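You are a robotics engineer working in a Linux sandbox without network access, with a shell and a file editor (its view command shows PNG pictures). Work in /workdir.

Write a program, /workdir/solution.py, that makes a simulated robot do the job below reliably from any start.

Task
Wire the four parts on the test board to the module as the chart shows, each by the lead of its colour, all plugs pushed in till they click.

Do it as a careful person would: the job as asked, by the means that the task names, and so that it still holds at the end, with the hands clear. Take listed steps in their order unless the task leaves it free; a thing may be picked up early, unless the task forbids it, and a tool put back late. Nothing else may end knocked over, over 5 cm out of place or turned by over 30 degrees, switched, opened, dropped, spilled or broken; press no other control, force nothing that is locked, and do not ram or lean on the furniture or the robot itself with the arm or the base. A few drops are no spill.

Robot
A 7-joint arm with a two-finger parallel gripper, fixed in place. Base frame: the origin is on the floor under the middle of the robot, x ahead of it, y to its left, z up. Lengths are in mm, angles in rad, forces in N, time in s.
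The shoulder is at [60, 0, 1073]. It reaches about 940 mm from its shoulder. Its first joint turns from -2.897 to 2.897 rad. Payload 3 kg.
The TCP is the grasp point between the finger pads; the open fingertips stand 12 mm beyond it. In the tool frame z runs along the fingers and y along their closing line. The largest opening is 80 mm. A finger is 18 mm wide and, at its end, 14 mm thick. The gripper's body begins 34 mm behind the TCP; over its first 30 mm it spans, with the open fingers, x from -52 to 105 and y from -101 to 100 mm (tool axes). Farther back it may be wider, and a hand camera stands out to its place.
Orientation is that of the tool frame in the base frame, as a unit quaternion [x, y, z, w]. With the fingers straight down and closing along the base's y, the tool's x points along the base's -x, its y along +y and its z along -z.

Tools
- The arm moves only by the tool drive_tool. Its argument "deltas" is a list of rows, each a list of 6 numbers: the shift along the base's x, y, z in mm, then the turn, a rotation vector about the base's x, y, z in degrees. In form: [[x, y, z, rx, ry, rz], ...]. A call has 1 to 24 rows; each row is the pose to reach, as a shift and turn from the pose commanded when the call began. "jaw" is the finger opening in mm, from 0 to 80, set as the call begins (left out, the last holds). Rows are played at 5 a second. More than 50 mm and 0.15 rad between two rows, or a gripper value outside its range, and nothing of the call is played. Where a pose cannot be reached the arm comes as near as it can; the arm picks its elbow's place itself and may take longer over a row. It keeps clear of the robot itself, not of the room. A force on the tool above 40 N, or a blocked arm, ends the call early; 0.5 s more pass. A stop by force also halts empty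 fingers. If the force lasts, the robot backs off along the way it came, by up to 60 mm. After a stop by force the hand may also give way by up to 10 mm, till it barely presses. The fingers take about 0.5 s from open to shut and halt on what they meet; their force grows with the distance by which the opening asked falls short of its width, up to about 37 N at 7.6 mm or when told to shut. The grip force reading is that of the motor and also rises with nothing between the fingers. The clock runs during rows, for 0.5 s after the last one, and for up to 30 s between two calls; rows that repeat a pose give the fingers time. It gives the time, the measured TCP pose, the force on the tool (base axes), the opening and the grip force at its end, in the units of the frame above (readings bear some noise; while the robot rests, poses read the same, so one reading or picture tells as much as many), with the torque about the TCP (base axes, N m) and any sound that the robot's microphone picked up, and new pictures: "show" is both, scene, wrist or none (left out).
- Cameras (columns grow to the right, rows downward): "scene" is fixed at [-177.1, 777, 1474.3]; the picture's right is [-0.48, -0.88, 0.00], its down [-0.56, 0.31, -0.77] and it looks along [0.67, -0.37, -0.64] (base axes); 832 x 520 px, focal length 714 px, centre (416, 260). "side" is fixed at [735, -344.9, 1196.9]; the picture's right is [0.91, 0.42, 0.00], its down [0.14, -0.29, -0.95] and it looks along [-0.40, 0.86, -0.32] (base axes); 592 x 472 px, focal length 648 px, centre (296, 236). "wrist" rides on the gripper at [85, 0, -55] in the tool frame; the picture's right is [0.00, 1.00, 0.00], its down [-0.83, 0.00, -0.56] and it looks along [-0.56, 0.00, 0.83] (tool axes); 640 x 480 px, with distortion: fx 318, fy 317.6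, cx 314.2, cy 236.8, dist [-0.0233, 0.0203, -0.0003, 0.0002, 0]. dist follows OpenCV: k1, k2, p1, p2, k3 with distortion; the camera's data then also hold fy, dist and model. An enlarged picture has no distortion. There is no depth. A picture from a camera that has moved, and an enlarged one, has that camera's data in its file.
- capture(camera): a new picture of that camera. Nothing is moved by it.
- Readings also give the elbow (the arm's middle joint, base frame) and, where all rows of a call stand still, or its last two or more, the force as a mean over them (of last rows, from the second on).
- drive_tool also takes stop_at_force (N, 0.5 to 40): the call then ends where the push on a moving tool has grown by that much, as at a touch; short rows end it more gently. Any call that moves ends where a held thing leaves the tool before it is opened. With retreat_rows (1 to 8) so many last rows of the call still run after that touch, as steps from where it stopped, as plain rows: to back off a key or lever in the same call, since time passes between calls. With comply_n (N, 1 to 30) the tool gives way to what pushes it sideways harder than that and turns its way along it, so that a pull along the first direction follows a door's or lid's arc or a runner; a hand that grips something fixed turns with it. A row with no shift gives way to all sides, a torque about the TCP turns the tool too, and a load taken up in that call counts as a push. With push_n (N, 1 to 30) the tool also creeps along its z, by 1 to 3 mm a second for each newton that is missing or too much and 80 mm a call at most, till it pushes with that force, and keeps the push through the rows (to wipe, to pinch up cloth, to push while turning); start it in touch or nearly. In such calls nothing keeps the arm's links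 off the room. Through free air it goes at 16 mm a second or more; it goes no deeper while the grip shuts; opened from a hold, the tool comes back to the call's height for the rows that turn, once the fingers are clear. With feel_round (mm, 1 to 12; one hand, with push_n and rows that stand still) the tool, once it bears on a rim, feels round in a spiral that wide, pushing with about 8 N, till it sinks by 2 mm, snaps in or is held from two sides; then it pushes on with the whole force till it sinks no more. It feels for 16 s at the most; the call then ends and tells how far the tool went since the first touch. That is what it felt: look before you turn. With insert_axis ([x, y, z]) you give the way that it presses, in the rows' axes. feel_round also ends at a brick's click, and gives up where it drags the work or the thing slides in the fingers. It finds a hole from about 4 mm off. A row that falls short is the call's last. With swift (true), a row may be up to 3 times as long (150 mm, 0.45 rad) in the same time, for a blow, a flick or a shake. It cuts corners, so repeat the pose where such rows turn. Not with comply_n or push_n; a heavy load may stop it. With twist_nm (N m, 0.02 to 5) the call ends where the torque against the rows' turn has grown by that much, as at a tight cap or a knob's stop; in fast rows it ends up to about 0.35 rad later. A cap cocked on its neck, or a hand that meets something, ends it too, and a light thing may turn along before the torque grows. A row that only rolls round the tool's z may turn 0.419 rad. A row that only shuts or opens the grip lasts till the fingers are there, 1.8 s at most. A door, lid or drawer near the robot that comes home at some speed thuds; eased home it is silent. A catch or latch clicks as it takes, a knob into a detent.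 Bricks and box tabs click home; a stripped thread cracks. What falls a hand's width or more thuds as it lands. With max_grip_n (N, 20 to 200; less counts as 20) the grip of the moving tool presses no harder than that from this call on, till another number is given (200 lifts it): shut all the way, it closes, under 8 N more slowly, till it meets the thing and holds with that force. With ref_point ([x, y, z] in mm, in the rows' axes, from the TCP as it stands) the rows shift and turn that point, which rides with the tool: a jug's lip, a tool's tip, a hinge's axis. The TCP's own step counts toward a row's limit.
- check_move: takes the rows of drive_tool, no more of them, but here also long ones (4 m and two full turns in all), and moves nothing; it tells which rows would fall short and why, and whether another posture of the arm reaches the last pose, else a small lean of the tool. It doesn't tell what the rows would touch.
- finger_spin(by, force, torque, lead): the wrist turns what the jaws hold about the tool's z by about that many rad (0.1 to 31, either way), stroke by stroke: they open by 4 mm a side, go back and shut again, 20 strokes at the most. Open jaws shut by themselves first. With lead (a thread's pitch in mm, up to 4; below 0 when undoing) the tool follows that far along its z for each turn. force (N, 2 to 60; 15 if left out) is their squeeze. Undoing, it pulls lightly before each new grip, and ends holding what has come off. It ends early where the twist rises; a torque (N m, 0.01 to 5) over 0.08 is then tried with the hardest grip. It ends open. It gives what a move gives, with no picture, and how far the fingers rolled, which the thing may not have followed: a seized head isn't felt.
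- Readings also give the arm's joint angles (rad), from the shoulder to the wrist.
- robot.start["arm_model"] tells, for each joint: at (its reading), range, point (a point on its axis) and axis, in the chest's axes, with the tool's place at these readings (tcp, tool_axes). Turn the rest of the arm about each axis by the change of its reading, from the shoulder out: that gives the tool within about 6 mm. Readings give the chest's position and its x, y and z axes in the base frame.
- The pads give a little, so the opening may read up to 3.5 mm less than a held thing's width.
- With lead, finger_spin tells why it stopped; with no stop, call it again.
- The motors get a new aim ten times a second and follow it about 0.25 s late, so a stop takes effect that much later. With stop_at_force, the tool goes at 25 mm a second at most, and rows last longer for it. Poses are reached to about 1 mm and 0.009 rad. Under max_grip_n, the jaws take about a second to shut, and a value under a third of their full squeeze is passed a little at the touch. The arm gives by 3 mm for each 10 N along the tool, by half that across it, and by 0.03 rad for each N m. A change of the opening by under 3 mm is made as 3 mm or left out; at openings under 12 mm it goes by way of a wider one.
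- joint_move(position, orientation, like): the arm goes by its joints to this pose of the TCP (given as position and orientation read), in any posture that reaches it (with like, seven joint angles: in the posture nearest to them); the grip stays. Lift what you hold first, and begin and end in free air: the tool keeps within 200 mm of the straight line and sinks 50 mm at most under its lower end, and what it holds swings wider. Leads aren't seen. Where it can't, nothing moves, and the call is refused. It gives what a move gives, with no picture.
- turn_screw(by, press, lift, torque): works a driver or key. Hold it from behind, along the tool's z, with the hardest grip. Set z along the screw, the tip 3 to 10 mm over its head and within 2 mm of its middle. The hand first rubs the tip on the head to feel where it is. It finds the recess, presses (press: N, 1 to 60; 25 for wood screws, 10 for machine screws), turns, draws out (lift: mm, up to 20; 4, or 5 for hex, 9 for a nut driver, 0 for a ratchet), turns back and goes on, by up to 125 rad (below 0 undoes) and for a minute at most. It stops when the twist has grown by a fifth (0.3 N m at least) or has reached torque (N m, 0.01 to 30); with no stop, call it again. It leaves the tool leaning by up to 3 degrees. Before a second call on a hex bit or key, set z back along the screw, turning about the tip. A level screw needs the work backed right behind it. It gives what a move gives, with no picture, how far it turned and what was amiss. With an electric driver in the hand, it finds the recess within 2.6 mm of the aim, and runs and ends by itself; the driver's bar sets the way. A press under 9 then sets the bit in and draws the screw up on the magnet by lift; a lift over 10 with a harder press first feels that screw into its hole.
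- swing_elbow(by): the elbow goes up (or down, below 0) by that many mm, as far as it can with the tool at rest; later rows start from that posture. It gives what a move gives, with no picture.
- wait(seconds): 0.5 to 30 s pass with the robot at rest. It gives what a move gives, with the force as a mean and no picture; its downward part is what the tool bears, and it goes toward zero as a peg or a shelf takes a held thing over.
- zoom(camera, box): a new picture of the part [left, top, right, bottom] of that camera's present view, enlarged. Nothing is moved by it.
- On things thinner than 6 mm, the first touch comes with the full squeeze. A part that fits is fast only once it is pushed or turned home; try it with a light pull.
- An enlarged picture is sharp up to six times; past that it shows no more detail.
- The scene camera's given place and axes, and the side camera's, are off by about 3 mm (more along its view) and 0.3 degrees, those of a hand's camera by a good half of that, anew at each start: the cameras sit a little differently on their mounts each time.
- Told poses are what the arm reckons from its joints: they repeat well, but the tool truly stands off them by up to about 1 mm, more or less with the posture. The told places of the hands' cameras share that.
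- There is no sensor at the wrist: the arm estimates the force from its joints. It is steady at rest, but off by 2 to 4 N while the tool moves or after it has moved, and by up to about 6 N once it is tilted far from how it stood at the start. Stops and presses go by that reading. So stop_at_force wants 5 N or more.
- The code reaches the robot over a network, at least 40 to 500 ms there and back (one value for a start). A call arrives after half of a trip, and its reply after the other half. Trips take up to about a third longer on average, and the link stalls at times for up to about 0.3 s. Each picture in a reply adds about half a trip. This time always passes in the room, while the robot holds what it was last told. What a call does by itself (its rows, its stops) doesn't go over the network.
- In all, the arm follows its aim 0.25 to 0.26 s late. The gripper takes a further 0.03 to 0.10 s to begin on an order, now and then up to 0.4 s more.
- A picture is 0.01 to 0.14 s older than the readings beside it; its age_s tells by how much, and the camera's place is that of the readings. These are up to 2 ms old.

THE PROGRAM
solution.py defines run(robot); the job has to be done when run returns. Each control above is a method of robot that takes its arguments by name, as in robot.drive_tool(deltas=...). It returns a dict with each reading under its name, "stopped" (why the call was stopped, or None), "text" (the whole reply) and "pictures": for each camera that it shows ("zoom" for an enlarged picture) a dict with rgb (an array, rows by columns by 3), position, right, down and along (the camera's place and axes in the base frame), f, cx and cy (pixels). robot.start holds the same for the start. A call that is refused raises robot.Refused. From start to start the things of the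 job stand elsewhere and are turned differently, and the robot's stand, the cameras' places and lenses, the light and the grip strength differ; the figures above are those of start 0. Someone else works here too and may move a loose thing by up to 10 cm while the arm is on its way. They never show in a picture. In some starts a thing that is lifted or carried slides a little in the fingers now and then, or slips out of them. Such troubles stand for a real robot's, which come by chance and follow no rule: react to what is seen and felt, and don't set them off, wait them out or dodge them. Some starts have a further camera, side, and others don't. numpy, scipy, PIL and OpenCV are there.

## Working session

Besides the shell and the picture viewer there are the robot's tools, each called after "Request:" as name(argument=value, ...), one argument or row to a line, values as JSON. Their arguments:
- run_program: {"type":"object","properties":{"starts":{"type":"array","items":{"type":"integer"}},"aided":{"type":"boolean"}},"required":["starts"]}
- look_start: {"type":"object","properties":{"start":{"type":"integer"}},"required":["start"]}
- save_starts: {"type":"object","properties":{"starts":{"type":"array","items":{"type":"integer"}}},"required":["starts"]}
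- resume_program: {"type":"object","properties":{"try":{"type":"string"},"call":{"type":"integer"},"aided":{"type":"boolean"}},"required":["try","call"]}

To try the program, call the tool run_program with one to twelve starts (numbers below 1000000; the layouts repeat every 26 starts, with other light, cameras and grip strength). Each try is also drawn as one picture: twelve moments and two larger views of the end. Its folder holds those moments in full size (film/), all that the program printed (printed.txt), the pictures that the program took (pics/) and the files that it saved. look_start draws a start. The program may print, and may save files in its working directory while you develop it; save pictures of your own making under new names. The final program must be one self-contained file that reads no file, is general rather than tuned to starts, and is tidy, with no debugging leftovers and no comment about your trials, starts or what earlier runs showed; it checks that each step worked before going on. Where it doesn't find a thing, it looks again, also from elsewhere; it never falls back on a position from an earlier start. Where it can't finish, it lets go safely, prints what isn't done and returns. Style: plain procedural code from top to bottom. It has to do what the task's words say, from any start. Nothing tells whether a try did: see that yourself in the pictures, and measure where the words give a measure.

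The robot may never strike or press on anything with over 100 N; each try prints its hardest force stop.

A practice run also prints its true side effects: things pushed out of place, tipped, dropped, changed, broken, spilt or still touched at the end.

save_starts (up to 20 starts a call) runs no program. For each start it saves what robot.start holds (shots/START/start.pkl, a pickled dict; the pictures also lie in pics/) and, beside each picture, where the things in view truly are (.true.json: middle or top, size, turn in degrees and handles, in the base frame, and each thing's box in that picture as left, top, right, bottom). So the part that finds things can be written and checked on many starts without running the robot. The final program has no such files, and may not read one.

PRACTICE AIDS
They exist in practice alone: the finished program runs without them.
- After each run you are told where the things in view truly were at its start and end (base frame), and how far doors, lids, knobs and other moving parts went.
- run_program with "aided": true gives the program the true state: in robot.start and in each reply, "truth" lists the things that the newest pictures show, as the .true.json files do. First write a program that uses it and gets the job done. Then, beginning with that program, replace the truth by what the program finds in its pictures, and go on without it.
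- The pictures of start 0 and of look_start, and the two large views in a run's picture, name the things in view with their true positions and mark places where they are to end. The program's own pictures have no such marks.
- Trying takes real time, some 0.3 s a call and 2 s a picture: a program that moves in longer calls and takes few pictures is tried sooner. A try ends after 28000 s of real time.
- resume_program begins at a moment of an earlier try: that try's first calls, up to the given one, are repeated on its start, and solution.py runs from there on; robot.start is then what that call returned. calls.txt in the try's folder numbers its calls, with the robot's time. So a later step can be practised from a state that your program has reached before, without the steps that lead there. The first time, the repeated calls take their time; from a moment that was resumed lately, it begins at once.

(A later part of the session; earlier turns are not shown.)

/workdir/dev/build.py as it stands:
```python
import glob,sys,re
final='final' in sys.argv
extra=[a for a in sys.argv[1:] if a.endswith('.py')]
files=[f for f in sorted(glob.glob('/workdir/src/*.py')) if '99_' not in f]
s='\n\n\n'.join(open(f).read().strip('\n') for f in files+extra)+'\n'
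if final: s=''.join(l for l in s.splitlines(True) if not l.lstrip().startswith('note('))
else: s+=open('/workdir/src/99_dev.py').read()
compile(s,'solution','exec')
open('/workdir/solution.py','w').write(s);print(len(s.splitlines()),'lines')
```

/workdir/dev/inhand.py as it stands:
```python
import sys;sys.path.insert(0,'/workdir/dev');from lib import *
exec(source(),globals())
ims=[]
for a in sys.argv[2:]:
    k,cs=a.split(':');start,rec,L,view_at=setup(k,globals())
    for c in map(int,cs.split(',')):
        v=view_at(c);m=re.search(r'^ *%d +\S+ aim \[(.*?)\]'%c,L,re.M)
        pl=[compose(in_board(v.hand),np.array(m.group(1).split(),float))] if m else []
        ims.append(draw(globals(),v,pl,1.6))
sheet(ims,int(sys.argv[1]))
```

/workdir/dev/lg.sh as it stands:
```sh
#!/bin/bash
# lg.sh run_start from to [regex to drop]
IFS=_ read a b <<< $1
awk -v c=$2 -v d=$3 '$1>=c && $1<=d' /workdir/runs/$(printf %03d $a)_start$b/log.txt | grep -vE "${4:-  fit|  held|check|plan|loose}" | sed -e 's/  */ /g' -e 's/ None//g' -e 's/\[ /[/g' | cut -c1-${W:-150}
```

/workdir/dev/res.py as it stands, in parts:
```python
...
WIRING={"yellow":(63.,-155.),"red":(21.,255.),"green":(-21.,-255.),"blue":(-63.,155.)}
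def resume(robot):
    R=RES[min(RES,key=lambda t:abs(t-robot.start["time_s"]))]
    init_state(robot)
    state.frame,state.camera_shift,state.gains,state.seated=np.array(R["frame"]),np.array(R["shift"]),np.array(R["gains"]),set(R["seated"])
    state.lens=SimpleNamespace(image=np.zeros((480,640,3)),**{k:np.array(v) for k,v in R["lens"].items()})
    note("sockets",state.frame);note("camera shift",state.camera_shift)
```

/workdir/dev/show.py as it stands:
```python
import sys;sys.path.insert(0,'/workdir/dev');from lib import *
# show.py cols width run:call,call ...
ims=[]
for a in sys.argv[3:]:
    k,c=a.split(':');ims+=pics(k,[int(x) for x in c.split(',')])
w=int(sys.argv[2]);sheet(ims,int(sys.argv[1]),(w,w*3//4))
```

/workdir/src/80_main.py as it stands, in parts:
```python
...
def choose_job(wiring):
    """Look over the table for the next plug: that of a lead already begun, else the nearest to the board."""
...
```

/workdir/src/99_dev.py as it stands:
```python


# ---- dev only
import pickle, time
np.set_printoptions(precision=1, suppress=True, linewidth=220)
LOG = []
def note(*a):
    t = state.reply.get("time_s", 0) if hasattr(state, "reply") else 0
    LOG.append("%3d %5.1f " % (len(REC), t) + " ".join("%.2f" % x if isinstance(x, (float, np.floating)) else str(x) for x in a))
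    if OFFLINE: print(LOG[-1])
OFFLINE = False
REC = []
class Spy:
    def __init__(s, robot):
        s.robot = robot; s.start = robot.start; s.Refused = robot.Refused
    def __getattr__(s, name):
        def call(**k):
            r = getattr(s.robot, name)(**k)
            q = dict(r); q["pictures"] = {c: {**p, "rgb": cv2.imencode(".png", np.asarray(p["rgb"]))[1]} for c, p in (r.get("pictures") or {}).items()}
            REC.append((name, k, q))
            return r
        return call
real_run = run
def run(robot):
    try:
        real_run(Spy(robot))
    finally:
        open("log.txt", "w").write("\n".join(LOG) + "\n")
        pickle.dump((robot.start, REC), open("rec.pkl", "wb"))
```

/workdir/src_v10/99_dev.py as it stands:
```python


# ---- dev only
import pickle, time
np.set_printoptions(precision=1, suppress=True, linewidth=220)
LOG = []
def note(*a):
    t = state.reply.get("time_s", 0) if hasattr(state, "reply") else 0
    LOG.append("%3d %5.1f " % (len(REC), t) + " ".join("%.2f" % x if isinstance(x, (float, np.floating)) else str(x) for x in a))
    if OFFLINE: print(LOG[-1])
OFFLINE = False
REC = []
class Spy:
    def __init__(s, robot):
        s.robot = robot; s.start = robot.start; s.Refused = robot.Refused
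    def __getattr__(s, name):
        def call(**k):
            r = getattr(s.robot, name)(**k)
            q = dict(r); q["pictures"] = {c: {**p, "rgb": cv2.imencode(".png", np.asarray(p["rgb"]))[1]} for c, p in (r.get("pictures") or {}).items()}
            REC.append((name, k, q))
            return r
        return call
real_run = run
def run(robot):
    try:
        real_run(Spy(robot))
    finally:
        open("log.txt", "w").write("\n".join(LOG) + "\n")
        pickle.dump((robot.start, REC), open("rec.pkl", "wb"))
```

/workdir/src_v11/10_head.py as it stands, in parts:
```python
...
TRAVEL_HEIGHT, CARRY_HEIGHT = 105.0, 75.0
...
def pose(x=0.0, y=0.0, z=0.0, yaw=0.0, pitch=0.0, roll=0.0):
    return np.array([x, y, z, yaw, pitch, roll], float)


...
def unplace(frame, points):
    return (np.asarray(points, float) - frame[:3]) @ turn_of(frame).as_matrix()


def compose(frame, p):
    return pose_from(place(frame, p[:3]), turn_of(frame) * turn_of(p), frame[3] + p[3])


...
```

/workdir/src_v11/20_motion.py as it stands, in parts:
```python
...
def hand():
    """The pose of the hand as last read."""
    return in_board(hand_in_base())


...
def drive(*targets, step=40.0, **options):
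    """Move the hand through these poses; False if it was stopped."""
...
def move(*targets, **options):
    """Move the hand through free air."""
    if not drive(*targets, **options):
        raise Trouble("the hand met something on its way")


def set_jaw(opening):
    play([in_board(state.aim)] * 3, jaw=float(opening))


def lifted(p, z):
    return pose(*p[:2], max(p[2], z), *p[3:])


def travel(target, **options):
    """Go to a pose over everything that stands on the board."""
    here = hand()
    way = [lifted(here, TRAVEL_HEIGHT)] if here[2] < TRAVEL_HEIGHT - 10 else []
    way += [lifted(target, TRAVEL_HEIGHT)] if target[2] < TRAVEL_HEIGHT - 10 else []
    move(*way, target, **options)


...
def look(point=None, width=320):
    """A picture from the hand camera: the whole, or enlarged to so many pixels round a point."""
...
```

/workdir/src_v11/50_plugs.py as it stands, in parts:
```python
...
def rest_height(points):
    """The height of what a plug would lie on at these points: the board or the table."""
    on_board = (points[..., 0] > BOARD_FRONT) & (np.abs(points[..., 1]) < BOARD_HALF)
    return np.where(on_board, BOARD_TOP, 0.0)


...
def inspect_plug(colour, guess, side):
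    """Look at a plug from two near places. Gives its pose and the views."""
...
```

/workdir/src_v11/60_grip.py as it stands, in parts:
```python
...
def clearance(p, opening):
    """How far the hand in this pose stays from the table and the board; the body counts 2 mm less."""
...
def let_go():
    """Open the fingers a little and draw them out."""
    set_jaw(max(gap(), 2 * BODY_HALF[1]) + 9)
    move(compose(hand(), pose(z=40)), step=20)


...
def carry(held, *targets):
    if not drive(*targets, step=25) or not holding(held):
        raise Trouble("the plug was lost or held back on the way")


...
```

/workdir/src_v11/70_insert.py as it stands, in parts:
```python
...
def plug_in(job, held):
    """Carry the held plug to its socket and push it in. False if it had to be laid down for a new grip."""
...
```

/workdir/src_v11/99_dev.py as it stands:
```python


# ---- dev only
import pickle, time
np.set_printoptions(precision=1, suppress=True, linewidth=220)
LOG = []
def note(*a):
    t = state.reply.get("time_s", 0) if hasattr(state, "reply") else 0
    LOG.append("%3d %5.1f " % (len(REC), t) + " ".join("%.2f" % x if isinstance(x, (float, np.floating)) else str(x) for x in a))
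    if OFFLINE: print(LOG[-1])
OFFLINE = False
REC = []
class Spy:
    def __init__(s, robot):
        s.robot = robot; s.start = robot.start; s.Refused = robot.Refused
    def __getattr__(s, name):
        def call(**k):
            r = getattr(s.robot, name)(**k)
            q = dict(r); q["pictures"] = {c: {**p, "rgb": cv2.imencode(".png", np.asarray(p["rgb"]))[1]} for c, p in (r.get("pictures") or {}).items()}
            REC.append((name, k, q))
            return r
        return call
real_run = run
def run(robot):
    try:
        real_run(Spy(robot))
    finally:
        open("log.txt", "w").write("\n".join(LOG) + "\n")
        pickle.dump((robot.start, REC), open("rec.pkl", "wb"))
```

View /workdir/view/m.png

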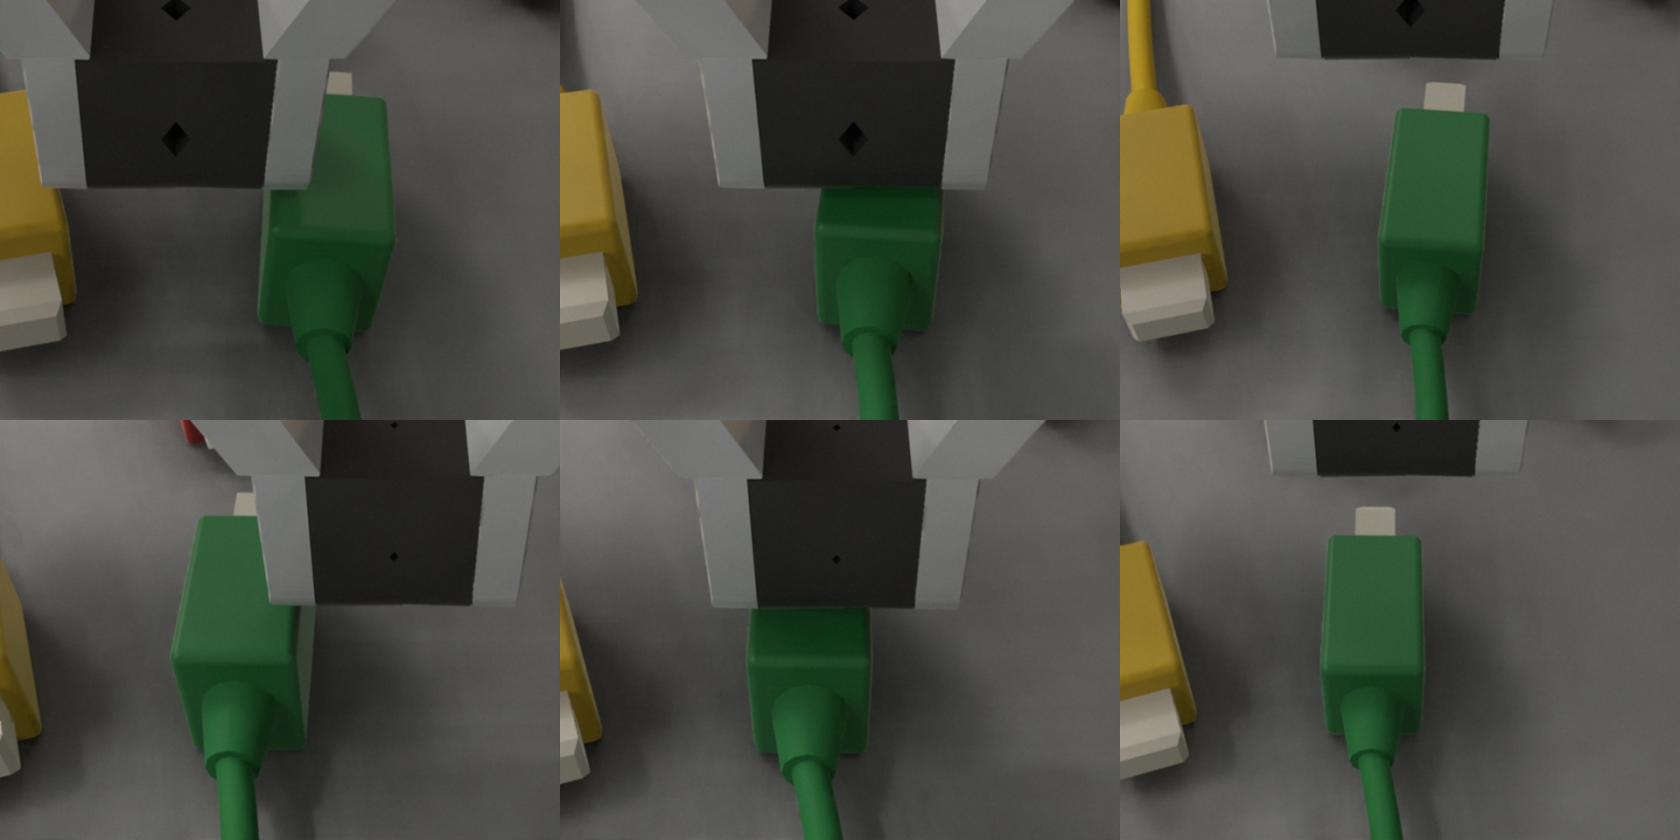

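```bash
cd /workdir && cat > dev/e11.py <<'EOF'
def see(colour, guess):
    plug, views = inspect_plug(colour, guess, 1)
    note("EV plug", plug)
    return plug

def tip(plug, side):
    base = pose(*plug[:2], 0, plug[3])
    G, PRESS = 12.0, 2.2
    def at(u, z): return compose(base, pose(0, side * u, z + 12.2))
    def on(angle, a, b, finger):
        c, n = np.cos(np.radians(angle)), np.sin(np.radians(angle))
        k = 1 - PRESS / np.hypot(a, b)
        return at(7 + k * (-a * c + b * n) - finger * G / 2, k * (a * n + b * c))
    first = [on(a, 6.5, 16, 1) for a in np.arange(0, 51, 10)]
    second = [on(a, 14, 7, -1) for a in np.arange(50, 91, 10)]
    travel(first[0] + pose(z=20), jaw=G)
    drive(first[0] + pose(y=0, z=4), first[0], step=8)
    drive(*first[1:])
    look(plug[:3], 200)
    drive(*second)
    look(plug[:3], 200)
    move(hand() + pose(z=25), step=4)
    look(plug[:3], 200)

def run(robot):
    resume(robot)
    job = choose_job(WIRING)
    plug = see(job.colour, job.plug)
    side = np.sign(unplace(plug * [1, 1, 1, 1, 0, 0], job.mate[:3])[1])
    for side in (side, -side):
        tip(plug, side)
        plug = see(job.colour, plug)
        if abs(plug[5]) < 45: break
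EOF
python3 dev/build.py dev/res.py dev/e11.py
```

```text
1264 lines
```

Request:
resume_program(
  try="011_start9",
  call=35,
)

```text
start 9: the program ran to its end; ended at 85 s after 30 calls; force stops 0; side effects: none; picture: runs/018_start9/film.png
truly, at the start (base frame, mm): red lead middle [252.0, 575.0, 743.0]; red plug middle [355.0, 539.0, 747.0], turned -122.0 degrees; red plug middle [328.0, 497.0, 747.0], turned -122.0 degrees; blue lead middle [507.0, 301.0, 743.0]; blue plug middle [405.0, 337.0, 747.0], turned 83.0 degrees; blue plug middle [399.0, 288.0, 747.0], turned 83.0 degrees; yellow lead middle [247.0, 461.0, 743.0]; yellow plug middle [351.0, 427.0, 747.0], turned -121.0 degrees; yellow plug middle [325.0, 384.0, 747.0], turned -121.0 degrees; green lead middle [483.0, 416.0, 743.0]; green plug middle [420.0, 505.0, 747.0], turned 49.0 degrees; green plug middle [387.0, 467.0, 747.0], turned 49.0 degrees
truly, at the end (base frame, mm): red lead middle [252.0, 575.0, 743.0]; red plug middle [355.0, 539.0, 747.0], turned -122.0 degrees; red plug middle [328.0, 497.0, 747.0], turned -122.0 degrees; blue lead middle [507.0, 301.0, 743.0]; blue plug middle [405.0, 337.0, 747.0], turned 83.0 degrees; blue plug middle [399.0, 288.0, 747.0], turned 83.0 degrees; yellow lead middle [247.0, 461.0, 743.0]; yellow plug middle [351.0, 427.0, 747.0], turned -121.0 degrees; yellow plug middle [325.0, 384.0, 747.0], turned -121.0 degrees; green lead middle [533.0, 366.0, 753.0]; green plug middle [652.0, 362.0, 782.0], turned -44.0 degrees; green plug middle [378.0, 450.0, 749.0], turned 131.0 degrees; wiring chart middle [708.0, 715.0, 873.0], turned -42.0 degrees
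```

```bash
cd /workdir && dev/lg.sh 18_9 6 52 "fit|held|check|plan|loose|60.0" | cut -c1-200; python3 dev/show.py 3 500 18_9:10,12,14
```

```text
 6 58.4 EV plug [-141.3 1. 7.5 90. -0.8 -89.7]
 7 60.4 play 5 {'jaw': 12.0} -> [-146.3 0.6 46. 90.3 0.1 0.1] F [0.6 -1.6 0.9] gap 12.30 
 8 61.7 play 4 {} -> [-145.3 0.8 27.9 90.3 0.3 0. ] F [-2.9 -0.9 5.7] gap 12.00 
 9 64.0 play 6 {} -> [-132.2 1.3 27.1 89.8 0.2 -0.1] F [-0.8 -1.9 4.7] gap 10.90 
 11 66.1 play 6 {} -> [-121.2 1. 26. 89.7 0.2 -0.1] F [-0.1 -1.3 6.1] gap 12.60 
 13 68.4 play 8 {} -> [-120.9 0.8 50.8 89.8 0.2 -0.1] F [-0.3 -1. -0.4] gap 12.90 
 18 71.9 EV plug [-140.2 -0.1 7.5 93.3 0.1 -89.6]
 19 73.8 play 5 {'jaw': 12.0} -> [-135.8 0.6 45.9 93.3 -0.1 -0.1] F [0.4 -0.5 0.4] gap 12.30 
 20 75.2 play 4 {} -> [-135.4 0.4 27.8 93.3 -0.1 -0.1] F [-2.3 -2.1 4.5] gap 12.60 
 21 77.5 play 6 {} -> [-148.2 -0.3 27.2 93.4 0. 0.1] F [0.2 -0.9 2.6] gap 12.30 
 23 79.5 play 6 {} -> [-159.9 -0.8 26.3 93.4 0. 0. ] F [-1.7 -2.3 6.1] gap 11.50 
 25 81.8 play 8 {} -> [-159.5 -0.8 50.9 93.4 0. 0.1] F [-0.8 -2.2 0.1] gap 12.00 
 30 85.0 EV plug [-143.9 -0.1 8.7 86. 5.8 -89.7]
```

View /workdir/view/m.png

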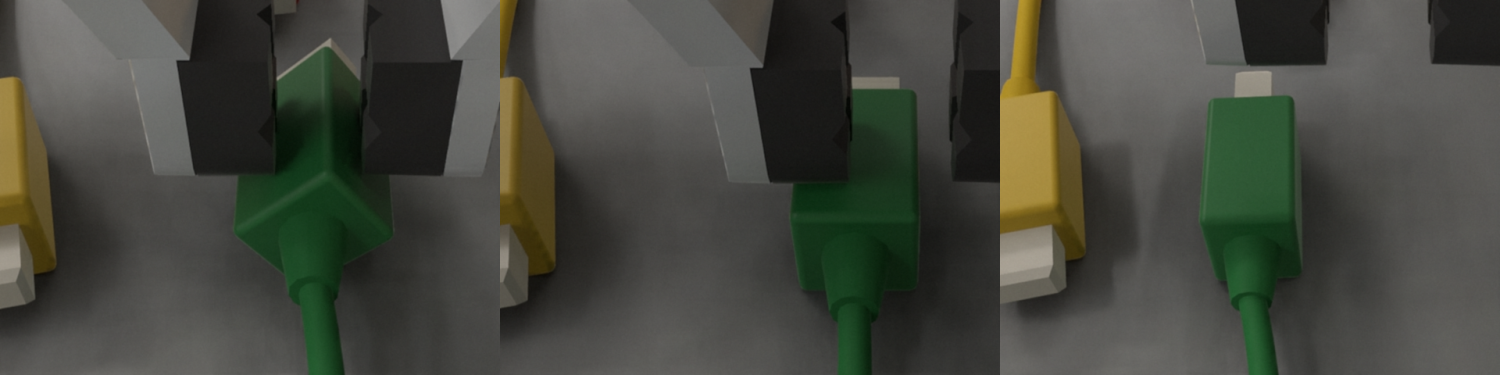

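```bash
cd /workdir && cat > dev/e11.py <<'EOF'
def see(colour, guess):
    plug, views = inspect_plug(colour, guess, 1)
    note("EV plug", plug)
    return plug

def rolling_path(plug, side, lean=22.0, opening=20.0, press=2.0):
    pivot = compose(pose(*plug[:2], 0, plug[3]), pose(-3, side * 7))
    path = []
    for angle in np.linspace(0, 58, 7):
        contact = compose(compose(pivot, pose(roll=-side * angle)), pose(0, -side * 6.5, 16))
        path.append(compose(pose(*contact[:2], contact[2] - press, plug[3], 0, side * lean), pose(0, -side * opening / 2, 12.2)))
    return path

def run(robot):
    resume(robot)
    job = choose_job(WIRING)
    plug = see(job.colour, job.plug)
    side = np.sign(unplace(plug * [1, 1, 1, 1, 0, 0], job.mate[:3])[1]) * SIDE
    path = rolling_path(plug, side)
    note("clear", [round(clearance(p, 20), 1) for p in path])
    move(compose(path[0], pose(z=28)), jaw=20.0)
    drive(path[0] + pose(z=5), step=4, stop_at_force=9)
    drive(path[0])
    look(plug[:3], 200)
    drive(*path[1:])
    look(plug[:3], 200)
    set_jaw(0)
    look(plug[:3], 200)
    held = pose(3, 0, -11.5)
    up = compose(path[-1], pose(z=30))
    carry(held, up, pose(*lifted(up + pose(z=15), CARRY_HEIGHT + rest_height(up))[:4]))
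    plug_in(job, held)
SIDE = -1
EOF
python3 dev/build.py dev/res.py dev/e11.py
```

```text
1264 lines
```

Request:
resume_program(
  try="011_start9",
  call=35,
)

```text
start 9: the program crashed; ended at 69 s after 15 calls; force stops 0; side effects: wr green lead b is still touched; picture: runs/019_start9/film.png
truly, at the start (base frame, mm): red lead middle [252.0, 575.0, 743.0]; red plug middle [355.0, 539.0, 747.0], turned -122.0 degrees; red plug middle [328.0, 497.0, 747.0], turned -122.0 degrees; blue lead middle [507.0, 301.0, 743.0]; blue plug middle [405.0, 337.0, 747.0], turned 83.0 degrees; blue plug middle [399.0, 288.0, 747.0], turned 83.0 degrees; yellow lead middle [247.0, 461.0, 743.0]; yellow plug middle [351.0, 427.0, 747.0], turned -121.0 degrees; yellow plug middle [325.0, 384.0, 747.0], turned -121.0 degrees; green lead middle [483.0, 416.0, 743.0]; green plug middle [420.0, 505.0, 747.0], turned 49.0 degrees; green plug middle [387.0, 467.0, 747.0], turned 49.0 degrees
truly, at the end (base frame, mm): red lead middle [252.0, 575.0, 743.0]; red plug middle [355.0, 539.0, 747.0], turned -122.0 degrees; red plug middle [328.0, 497.0, 747.0], turned -122.0 degrees; blue lead middle [507.0, 301.0, 743.0]; blue plug middle [405.0, 337.0, 747.0], turned 83.0 degrees; blue plug middle [399.0, 288.0, 747.0], turned 83.0 degrees; yellow lead middle [247.0, 461.0, 743.0]; yellow plug middle [351.0, 427.0, 747.0], turned -121.0 degrees; yellow plug middle [325.0, 384.0, 747.0], turned -121.0 degrees; green lead middle [536.0, 371.0, 767.0]; green plug middle [652.0, 362.0, 782.0], turned -44.0 degrees; green plug middle [385.0, 457.0, 801.0], turned -128.0 degrees; wiring chart middle [708.0, 715.0, 873.0], turned -42.0 degrees
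Traceback (most recent call last):
  File "solution.py", line 1261, in run
    real_run(Spy(robot))
    ~~~~~~~~^^^^^^^^^^^^
  File "solution.py", line 1233, in run
    carry(held, up, pose(*lifted(up + pose(z=15), CARRY_HEIGHT + rest_height(up))[:4]))
    ~~~~~^^^^^^^^^^^^^^^^^^^^^^^^^^^^^^^^^^^^^^^^^^^^^^^^^^^^^^^^^^^^^^^^^^^^^^^^^^^^^^
  File "solution.py", line 969, in carry
    raise Trouble("the plug was lost or held back on the way")
<run_path>.Trouble: the plug was lost or held back on the way
```

```bash
cd /workdir && dev/lg.sh 19_9 6 52 "fit|held|check|plan|loose|60.0" | cut -c1-200; python3 dev/show.py 4 450 19_9:10,12,14,17
```

```text
 6 58.4 EV plug [-141.7 0.6 9. 89.8 -0.2 89.2]
 6 58.4 clear [np.float64(-1.7), np.float64(-0.9), np.float64(-0.5), np.float64(-0.6), np.float64(-1.2), np.float64(-2.3), np.float64(-3.8)]
 7 60.2 play 4 {'jaw': 20.0} -> [-118.2 -2.3 47.3 89.9 0. 22.1] F [-0.1 -2.3 -1.2] gap 19.90 
 8 62.2 play 7 {'stop_at_force': 9} -> [-128.3 -2.4 26.6 89.9 0. 22. ] F [0.9 -2.3 0.1] gap 19.90 
 9 63.1 play 2 {} -> [-128.1 -2.3 23. 89.9 0. 22. ] F [-0.8 -2.7 5.3] gap 20.40 
 11 65.3 play 7 {} -> [-144.7 -2.5 20.3 89.9 -0. 21.9] F [1.7 -2. 1.8] gap 19.90 
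 13 66.8 play 3 {'jaw': 0.0} -> [-144. -2.8 21.2 89.9 0.1 21.8] F [0.6 -1.8 5.9] gap 14.30 
 15 68.7 play 6 {} -> [-133.6 -2.4 75.1 89.8 -0.1 0. ] F [-0.9 -1.2 -0.7] gap 13.20 
```

View /workdir/view/m.png

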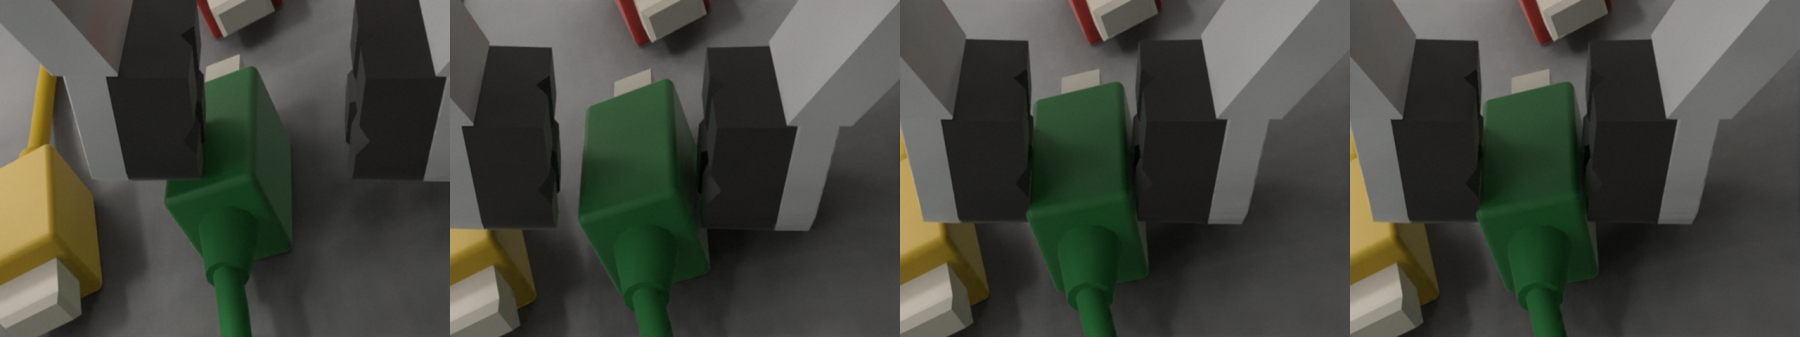

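```bash
cd /workdir && cat > dev/e11.py <<'EOF'
def see(colour, guess):
    plug, views = inspect_plug(colour, guess, 1)
    note("EV plug", plug)
    return plug

def rolling_path(plug, side, lean=22.0, opening=20.0, press=2.5, a=5.5):
    pivot = compose(pose(*plug[:2], 0, plug[3]), pose(-3, side * 7))
    path = []
    for angle in np.linspace(0, 58, 7):
        contact = compose(compose(pivot, pose(roll=-side * angle)), pose(0, -side * a, 16))
        path.append(compose(pose(*contact[:2], contact[2] - press, plug[3], 0, side * lean), pose(0, -side * opening / 2, 12.2)))
    return path

def run(robot):
    resume(robot)
    job = choose_job(WIRING)
    plug = see(job.colour, job.plug)
    side = np.sign(unplace(plug * [1, 1, 1, 1, 0, 0], job.mate[:3])[1]) * SIDE
    path = rolling_path(plug, side)
    note("clear", [round(clearance(p, 20), 1) for p in path])
    move(compose(path[0], pose(z=28)), jaw=20.0)
    drive(path[0] + pose(z=5), step=4, stop_at_force=9)
    for p in path:
        drive(p)
        look(plug[:3], 200)
    set_jaw(0)
    look(plug[:3], 200)
    let_go()
SIDE = -1
EOF
python3 dev/build.py dev/res.py dev/e11.py
```

```text
1260 lines
```

Request:
resume_program(
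  try="011_start9",
  call=35,
)

```text
start 9: the program ran to its end; ended at 75 s after 26 calls; force stops 0; side effects: none; picture: runs/020_start9/film.png
truly, at the start (base frame, mm): red lead middle [252.0, 575.0, 743.0]; red plug middle [355.0, 539.0, 747.0], turned -122.0 degrees; red plug middle [328.0, 497.0, 747.0], turned -122.0 degrees; blue lead middle [507.0, 301.0, 743.0]; blue plug middle [405.0, 337.0, 747.0], turned 83.0 degrees; blue plug middle [399.0, 288.0, 747.0], turned 83.0 degrees; yellow lead middle [247.0, 461.0, 743.0]; yellow plug middle [351.0, 427.0, 747.0], turned -121.0 degrees; yellow plug middle [325.0, 384.0, 747.0], turned -121.0 degrees; green lead middle [483.0, 416.0, 743.0]; green plug middle [420.0, 505.0, 747.0], turned 49.0 degrees; green plug middle [387.0, 467.0, 747.0], turned 49.0 degrees
truly, at the end (base frame, mm): red lead middle [252.0, 575.0, 743.0]; red plug middle [355.0, 539.0, 747.0], turned -122.0 degrees; red plug middle [328.0, 497.0, 747.0], turned -122.0 degrees; blue lead middle [507.0, 301.0, 743.0]; blue plug middle [405.0, 337.0, 747.0], turned 83.0 degrees; blue plug middle [399.0, 288.0, 747.0], turned 83.0 degrees; yellow lead middle [247.0, 461.0, 743.0]; yellow plug middle [351.0, 427.0, 747.0], turned -121.0 degrees; yellow plug middle [325.0, 384.0, 747.0], turned -121.0 degrees; green lead middle [533.0, 367.0, 753.0]; green plug middle [652.0, 362.0, 782.0], turned -44.0 degrees; green plug middle [379.0, 454.0, 749.0], turned 131.0 degrees; wiring chart middle [708.0, 715.0, 873.0], turned -42.0 degrees
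```

```bash
cd /workdir && dev/lg.sh 20_9 6 52 "fit|held|check|plan|loose|60.0" | cut -c1-200; python3 dev/show.py 4 450 20_9:10,12,14,16,18,20,22,24
```

```text
 6 58.4 EV plug [-141.3 1. 7.8 90. -0.8 -89.9]
 6 58.4 clear [np.float64(-2.2), np.float64(-1.5), np.float64(-1.3), np.float64(-1.6), np.float64(-2.3), np.float64(-3.5), np.float64(-5.1)]
 7 60.1 play 4 {'jaw': 20.0} -> [-118.8 -2.4 46.6 90.3 -0.3 22.1] F [-0.1 -2.1 -1.4] gap 19.90 
 8 62.1 play 7 {'stop_at_force': 9} -> [-128.8 -2.3 26.3 90.2 -0.2 22. ] F [1.6 -2.7 0.8] gap 19.90 
 9 63.1 play 2 {} -> [-128.6 -2.1 23. 90.3 -0.1 22.1] F [-0.7 -2.1 4.4] gap 20.40 
 11 64.2 play 2 {} -> [-130.2 -2. 23.2 89.9 0.1 21.9] F [0.3 -2.3 6.3] gap 20.20 
 13 65.4 play 2 {} -> [-133.9 -1.8 23.7 89.9 0.1 21.9] F [1.1 -3.1 5.1] gap 20.20 
 15 66.5 play 2 {} -> [-136. -1.6 23.6 89.9 0.2 22. ] F [0.3 -2.1 6.5] gap 20.70 
 17 67.6 play 2 {} -> [-140.6 -1.6 22.2 89.9 0. 22.1] F [-3. -0.1 6.2] gap 20.70 
 19 68.7 play 2 {} -> [-143.5 -1.6 20.5 89.9 0. 22.1] F [-3. -1.3 4.8] gap 20.70 
 21 69.8 play 2 {} -> [-143.5 -1.7 20.3 89.9 0.1 21.7] F [-1.3 -0.6 7.5] gap 20.40 
 23 71.3 play 3 {'jaw': 0.0} -> [-144.7 -1.8 20.5 90. 0.2 22.1] F [-2.5 -2.1 8.8] gap 15.70 
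 25 73.5 play 3 {'jaw': 25.0} -> [-144.7 -1.8 21.1 89.8 0.2 22. ] F [-0. -1. -0.1] gap 25.20 
 26 74.9 play 4 {} -> [-129.8 -1.6 54.6 90. 0.2 22. ] F [0.4 -1.3 0. ] gap 25.20 
```

View /workdir/view/m.png

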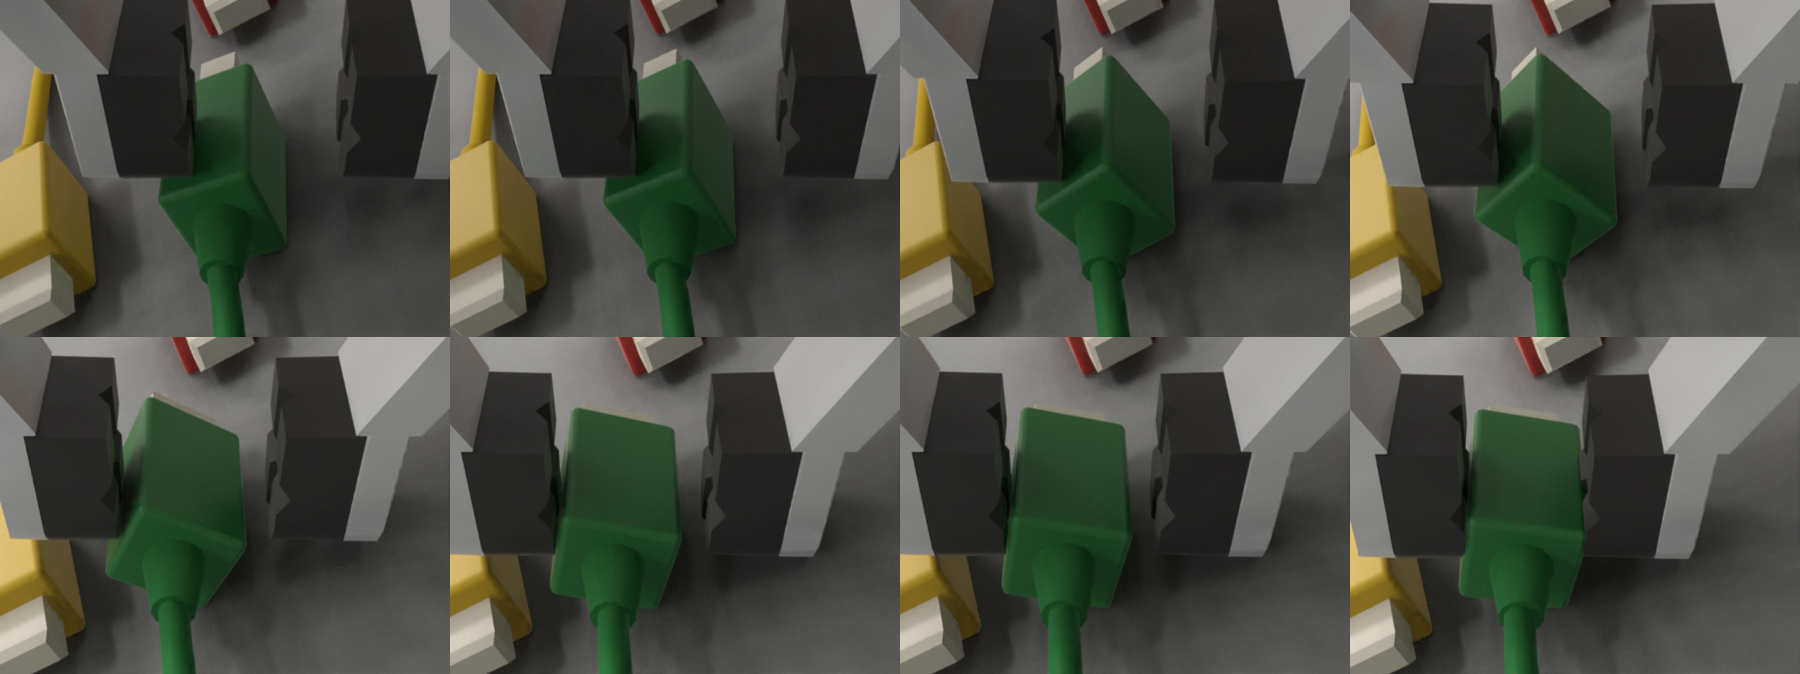

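```bash
cd /workdir && python3 dev/show.py 4 480 11_2:16,136,138,140 11_8:16,250,252,254; dev/lg.sh 11_2 135 158 "fit|held|check" | cut -c1-230
```

```text
135 209.4 play 12 {'jaw': 80.0} -> [-120.2 -0.6 300.1 -0.3 20.2 -0. ] F [0.8 -2.5 -1.4] gap 79.60 
136 209.4 loose yellow [(array([-216.6, 186.4, 7. , -120. ]), 1.0), (array([-189. , 177. , 7. , -127.5]), 1.0)]
136 209.4 loose red [(array([-101. , 100.9, 7. , -75. ]), 1.0)]
136 209.4 loose blue [(array([-250.5, -33.9, 7. , 60. ]), 1.0), (array([-208.1, -59. , 7. , 60. ]), 1.0)]
137 214.1 play 17 {'jaw': 60.0} -> [-162.2 103.9 106.8 -114.9 -0.1 -0.1] F [1.9 -3.7 -2.4] gap 59.50 
139 215.9 play 4 {'jaw': 60.0} -> [-187.7 180.3 67.5 -114.8 0. -0.2] F [-0.6 -2.1 0. ] gap 59.50 
140 215.9 plug yellow [-187. 176. 7. -122.7 0. -0.1] for 63.00
141 215.9 plan 39.99 (-3, 0, -10, 0, 0) 8.00 823
141 215.9 grip [-184.6 179.6 14.8 -122.7 -10. -0.1] 22.00 [3. 0. -8.5 0. 10. 0. ]
142 220.5 play 3 {'jaw': 22.0} -> [-181.5 184. 42. -122.6 -9.8 -0.3] F [0.7 -1.7 0.1] gap 21.80 
143 222.5 play 8 {'stop_at_force': 9} -> [-183.1 181.1 25.9 -122.6 -9.8 -0.3] F [-0.8 -2.6 -1. ] gap 21.80 stopped in row 7: the force on the tool cha
144 223.5 play 2 {} -> [-181.7 185.6 54.3 -122.8 -10.2 0.3] F [-0.1 -2.5 -2.5] gap 21.80 
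144 223.5 TROUBLE the fingers did not get down to the plug
145 225.0 play 4 {} -> [-181.8 184.7 104.9 -122.8 -10.2 0.3] F [0.1 -1.5 -1.2] gap 21.80 
146 229.2 play 18 {'jaw': 80.0} -> [-120.7 -0.8 299.5 0.1 20.1 0.2] F [0.8 -1.2 -1.2] gap 79.60 
147 231.3 POSTURE [1.4 0.6 -0.8 1.4 0.3 1.6 -0.2] -> [0.791, 0.464, -0.024, 1.456, 0.009, 1.573, -0.019] [-121.1 -1.2 299.4 -0. 20.2 0.3]
148 231.3 loose yellow [(array([-216.8, 186.8, 7. , -127.5]), 1.0), (array([-188.9, 176.9, 7. , -127.5]), 1.0)]
148 231.3 loose red [(array([-100.6, 101. , 7. , -75. ]), 1.0)]
148 231.3 loose blue [(array([-250.1, -33.2, 7. , 60. ]), 1.0), (array([-207.6, -58.4, 7. , 60. ]), 1.0)]
149 236.2 play 17 {'jaw': 60.0} -> [-261.1 151.1 107.5 -115. -0.2 0.1] F [-0.2 -2.5 1.1] gap 59.50 
151 237.8 play 4 {'jaw': 60.0} -> [-187.8 179.7 67. -115. -0.3 0. ] F [-0.1 -2. 0.3] gap 59.50 
152 237.8 plug yellow [-187. 175.4 6.3 -123. 0.1 -1.1] for 63.00
153 237.8 plan 45.06 (-3, 0, -10, 0, 0) 8.80 440
153 237.8 plan 40.69 (-3, 0, -10, 0, 0) 14.40 316
153 237.8 plan 39.47 (-6, 0, -10, 0, 0) 12.80 275
154 237.8 plan 38.61 (-3, 0, -10, -7, 0) 12.00 263
154 237.8 plan 38.18 (-3, 0, -10, -11, 0) 14.40 142
154 237.8 plan 36.27 (-9, 0, -10, 0, 0) 8.80 257
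154 237.8 plan 34.90 (-12, 0, -10, 0, 0) 8.80 166
154 237.8 grip [-179.6 186.6 14.9 -122.8 -9.9 -1.1] 22.00 [11.8 0. -10.9 0. 10. 0. ]
155 242.1 play 3 {'jaw': 22.0} -> [-176.5 190.5 42.9 -122.7 -9.8 -1.4] F [1.1 -2.8 -0.8] gap 21.80 
156 244.3 play 9 {'stop_at_force': 9} -> [-177.7 188. 23.9 -122.7 -9.8 -1.4] F [1.7 -2.4 -0.5] gap 21.40 stopped in row 8: the force on the tool chang
157 245.4 play 2 {} -> [-176.1 192. 54. -122.7 -10.2 -0.8] F [1.3 -2. -1.2] gap 21.80 
157 245.4 TROUBLE the fingers did not get down to the plug
158 246.8 play 4 {} -> [-176.8 191.9 105.1 -122.7 -10.2 -0.8] F [0.1 -2.9 0.1] gap 21.80 
```

View /workdir/view/m.png

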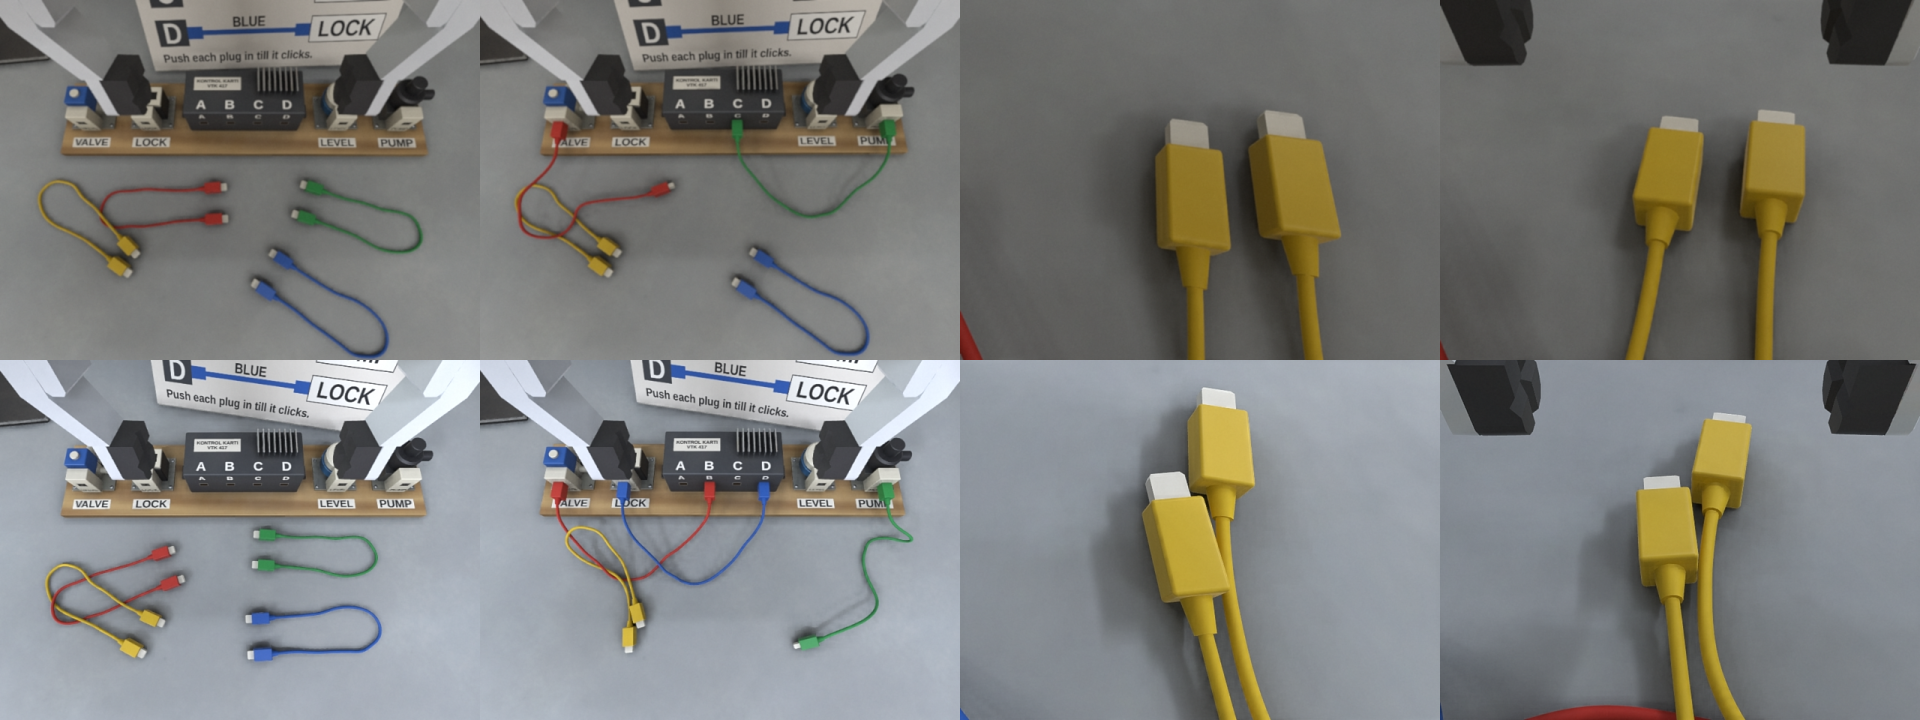

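```bash
cd /workdir && python3 - <<'EOF'
import glob,re
for d in sorted(glob.glob('runs/01[01]_*')):
    try:L=open(d+'/log.txt').read().splitlines()
    except: continue
    out=[]
    for i,l in enumerate(L):
        if re.search(r'\d grip \[',l):
            p=L[i-1].split();n=int(p[-1]) if 'plan' in L[i-1] else -1
            if n<0:
                p=[x for x in L[max(0,i-12):i] if ' plan ' in x][-1].split();n=int(p[-1])
            bad=any('TROUBLE' in x for x in L[i:i+8])
            if n>0 or bad: out.append('%s:%d%s'%(l.split()[0],n,'!' if bad else ''))
    print(d[5:],' '.join(out))
EOF
python3 dev/inhand.py 3 11_14:150,159,222 11_5:149 10_21:127 11_13:28
```

```text
010_start0 99:1
010_start10 
010_start15 
010_start21 
010_start3 
010_start7 93:14
011_start1 84:22
011_start10 
011_start11 21:0! 53:1 75:2 96:2 116:30
011_start12 
011_start13 22:3
011_start14 61:5
011_start2 141:823! 154:166! 207:766! 219:811! 262:749! 275:23
011_start4 42:10 82:14
011_start5 254:181
011_start6 21:5
011_start8 121:0! 316:191
011_start9 
```

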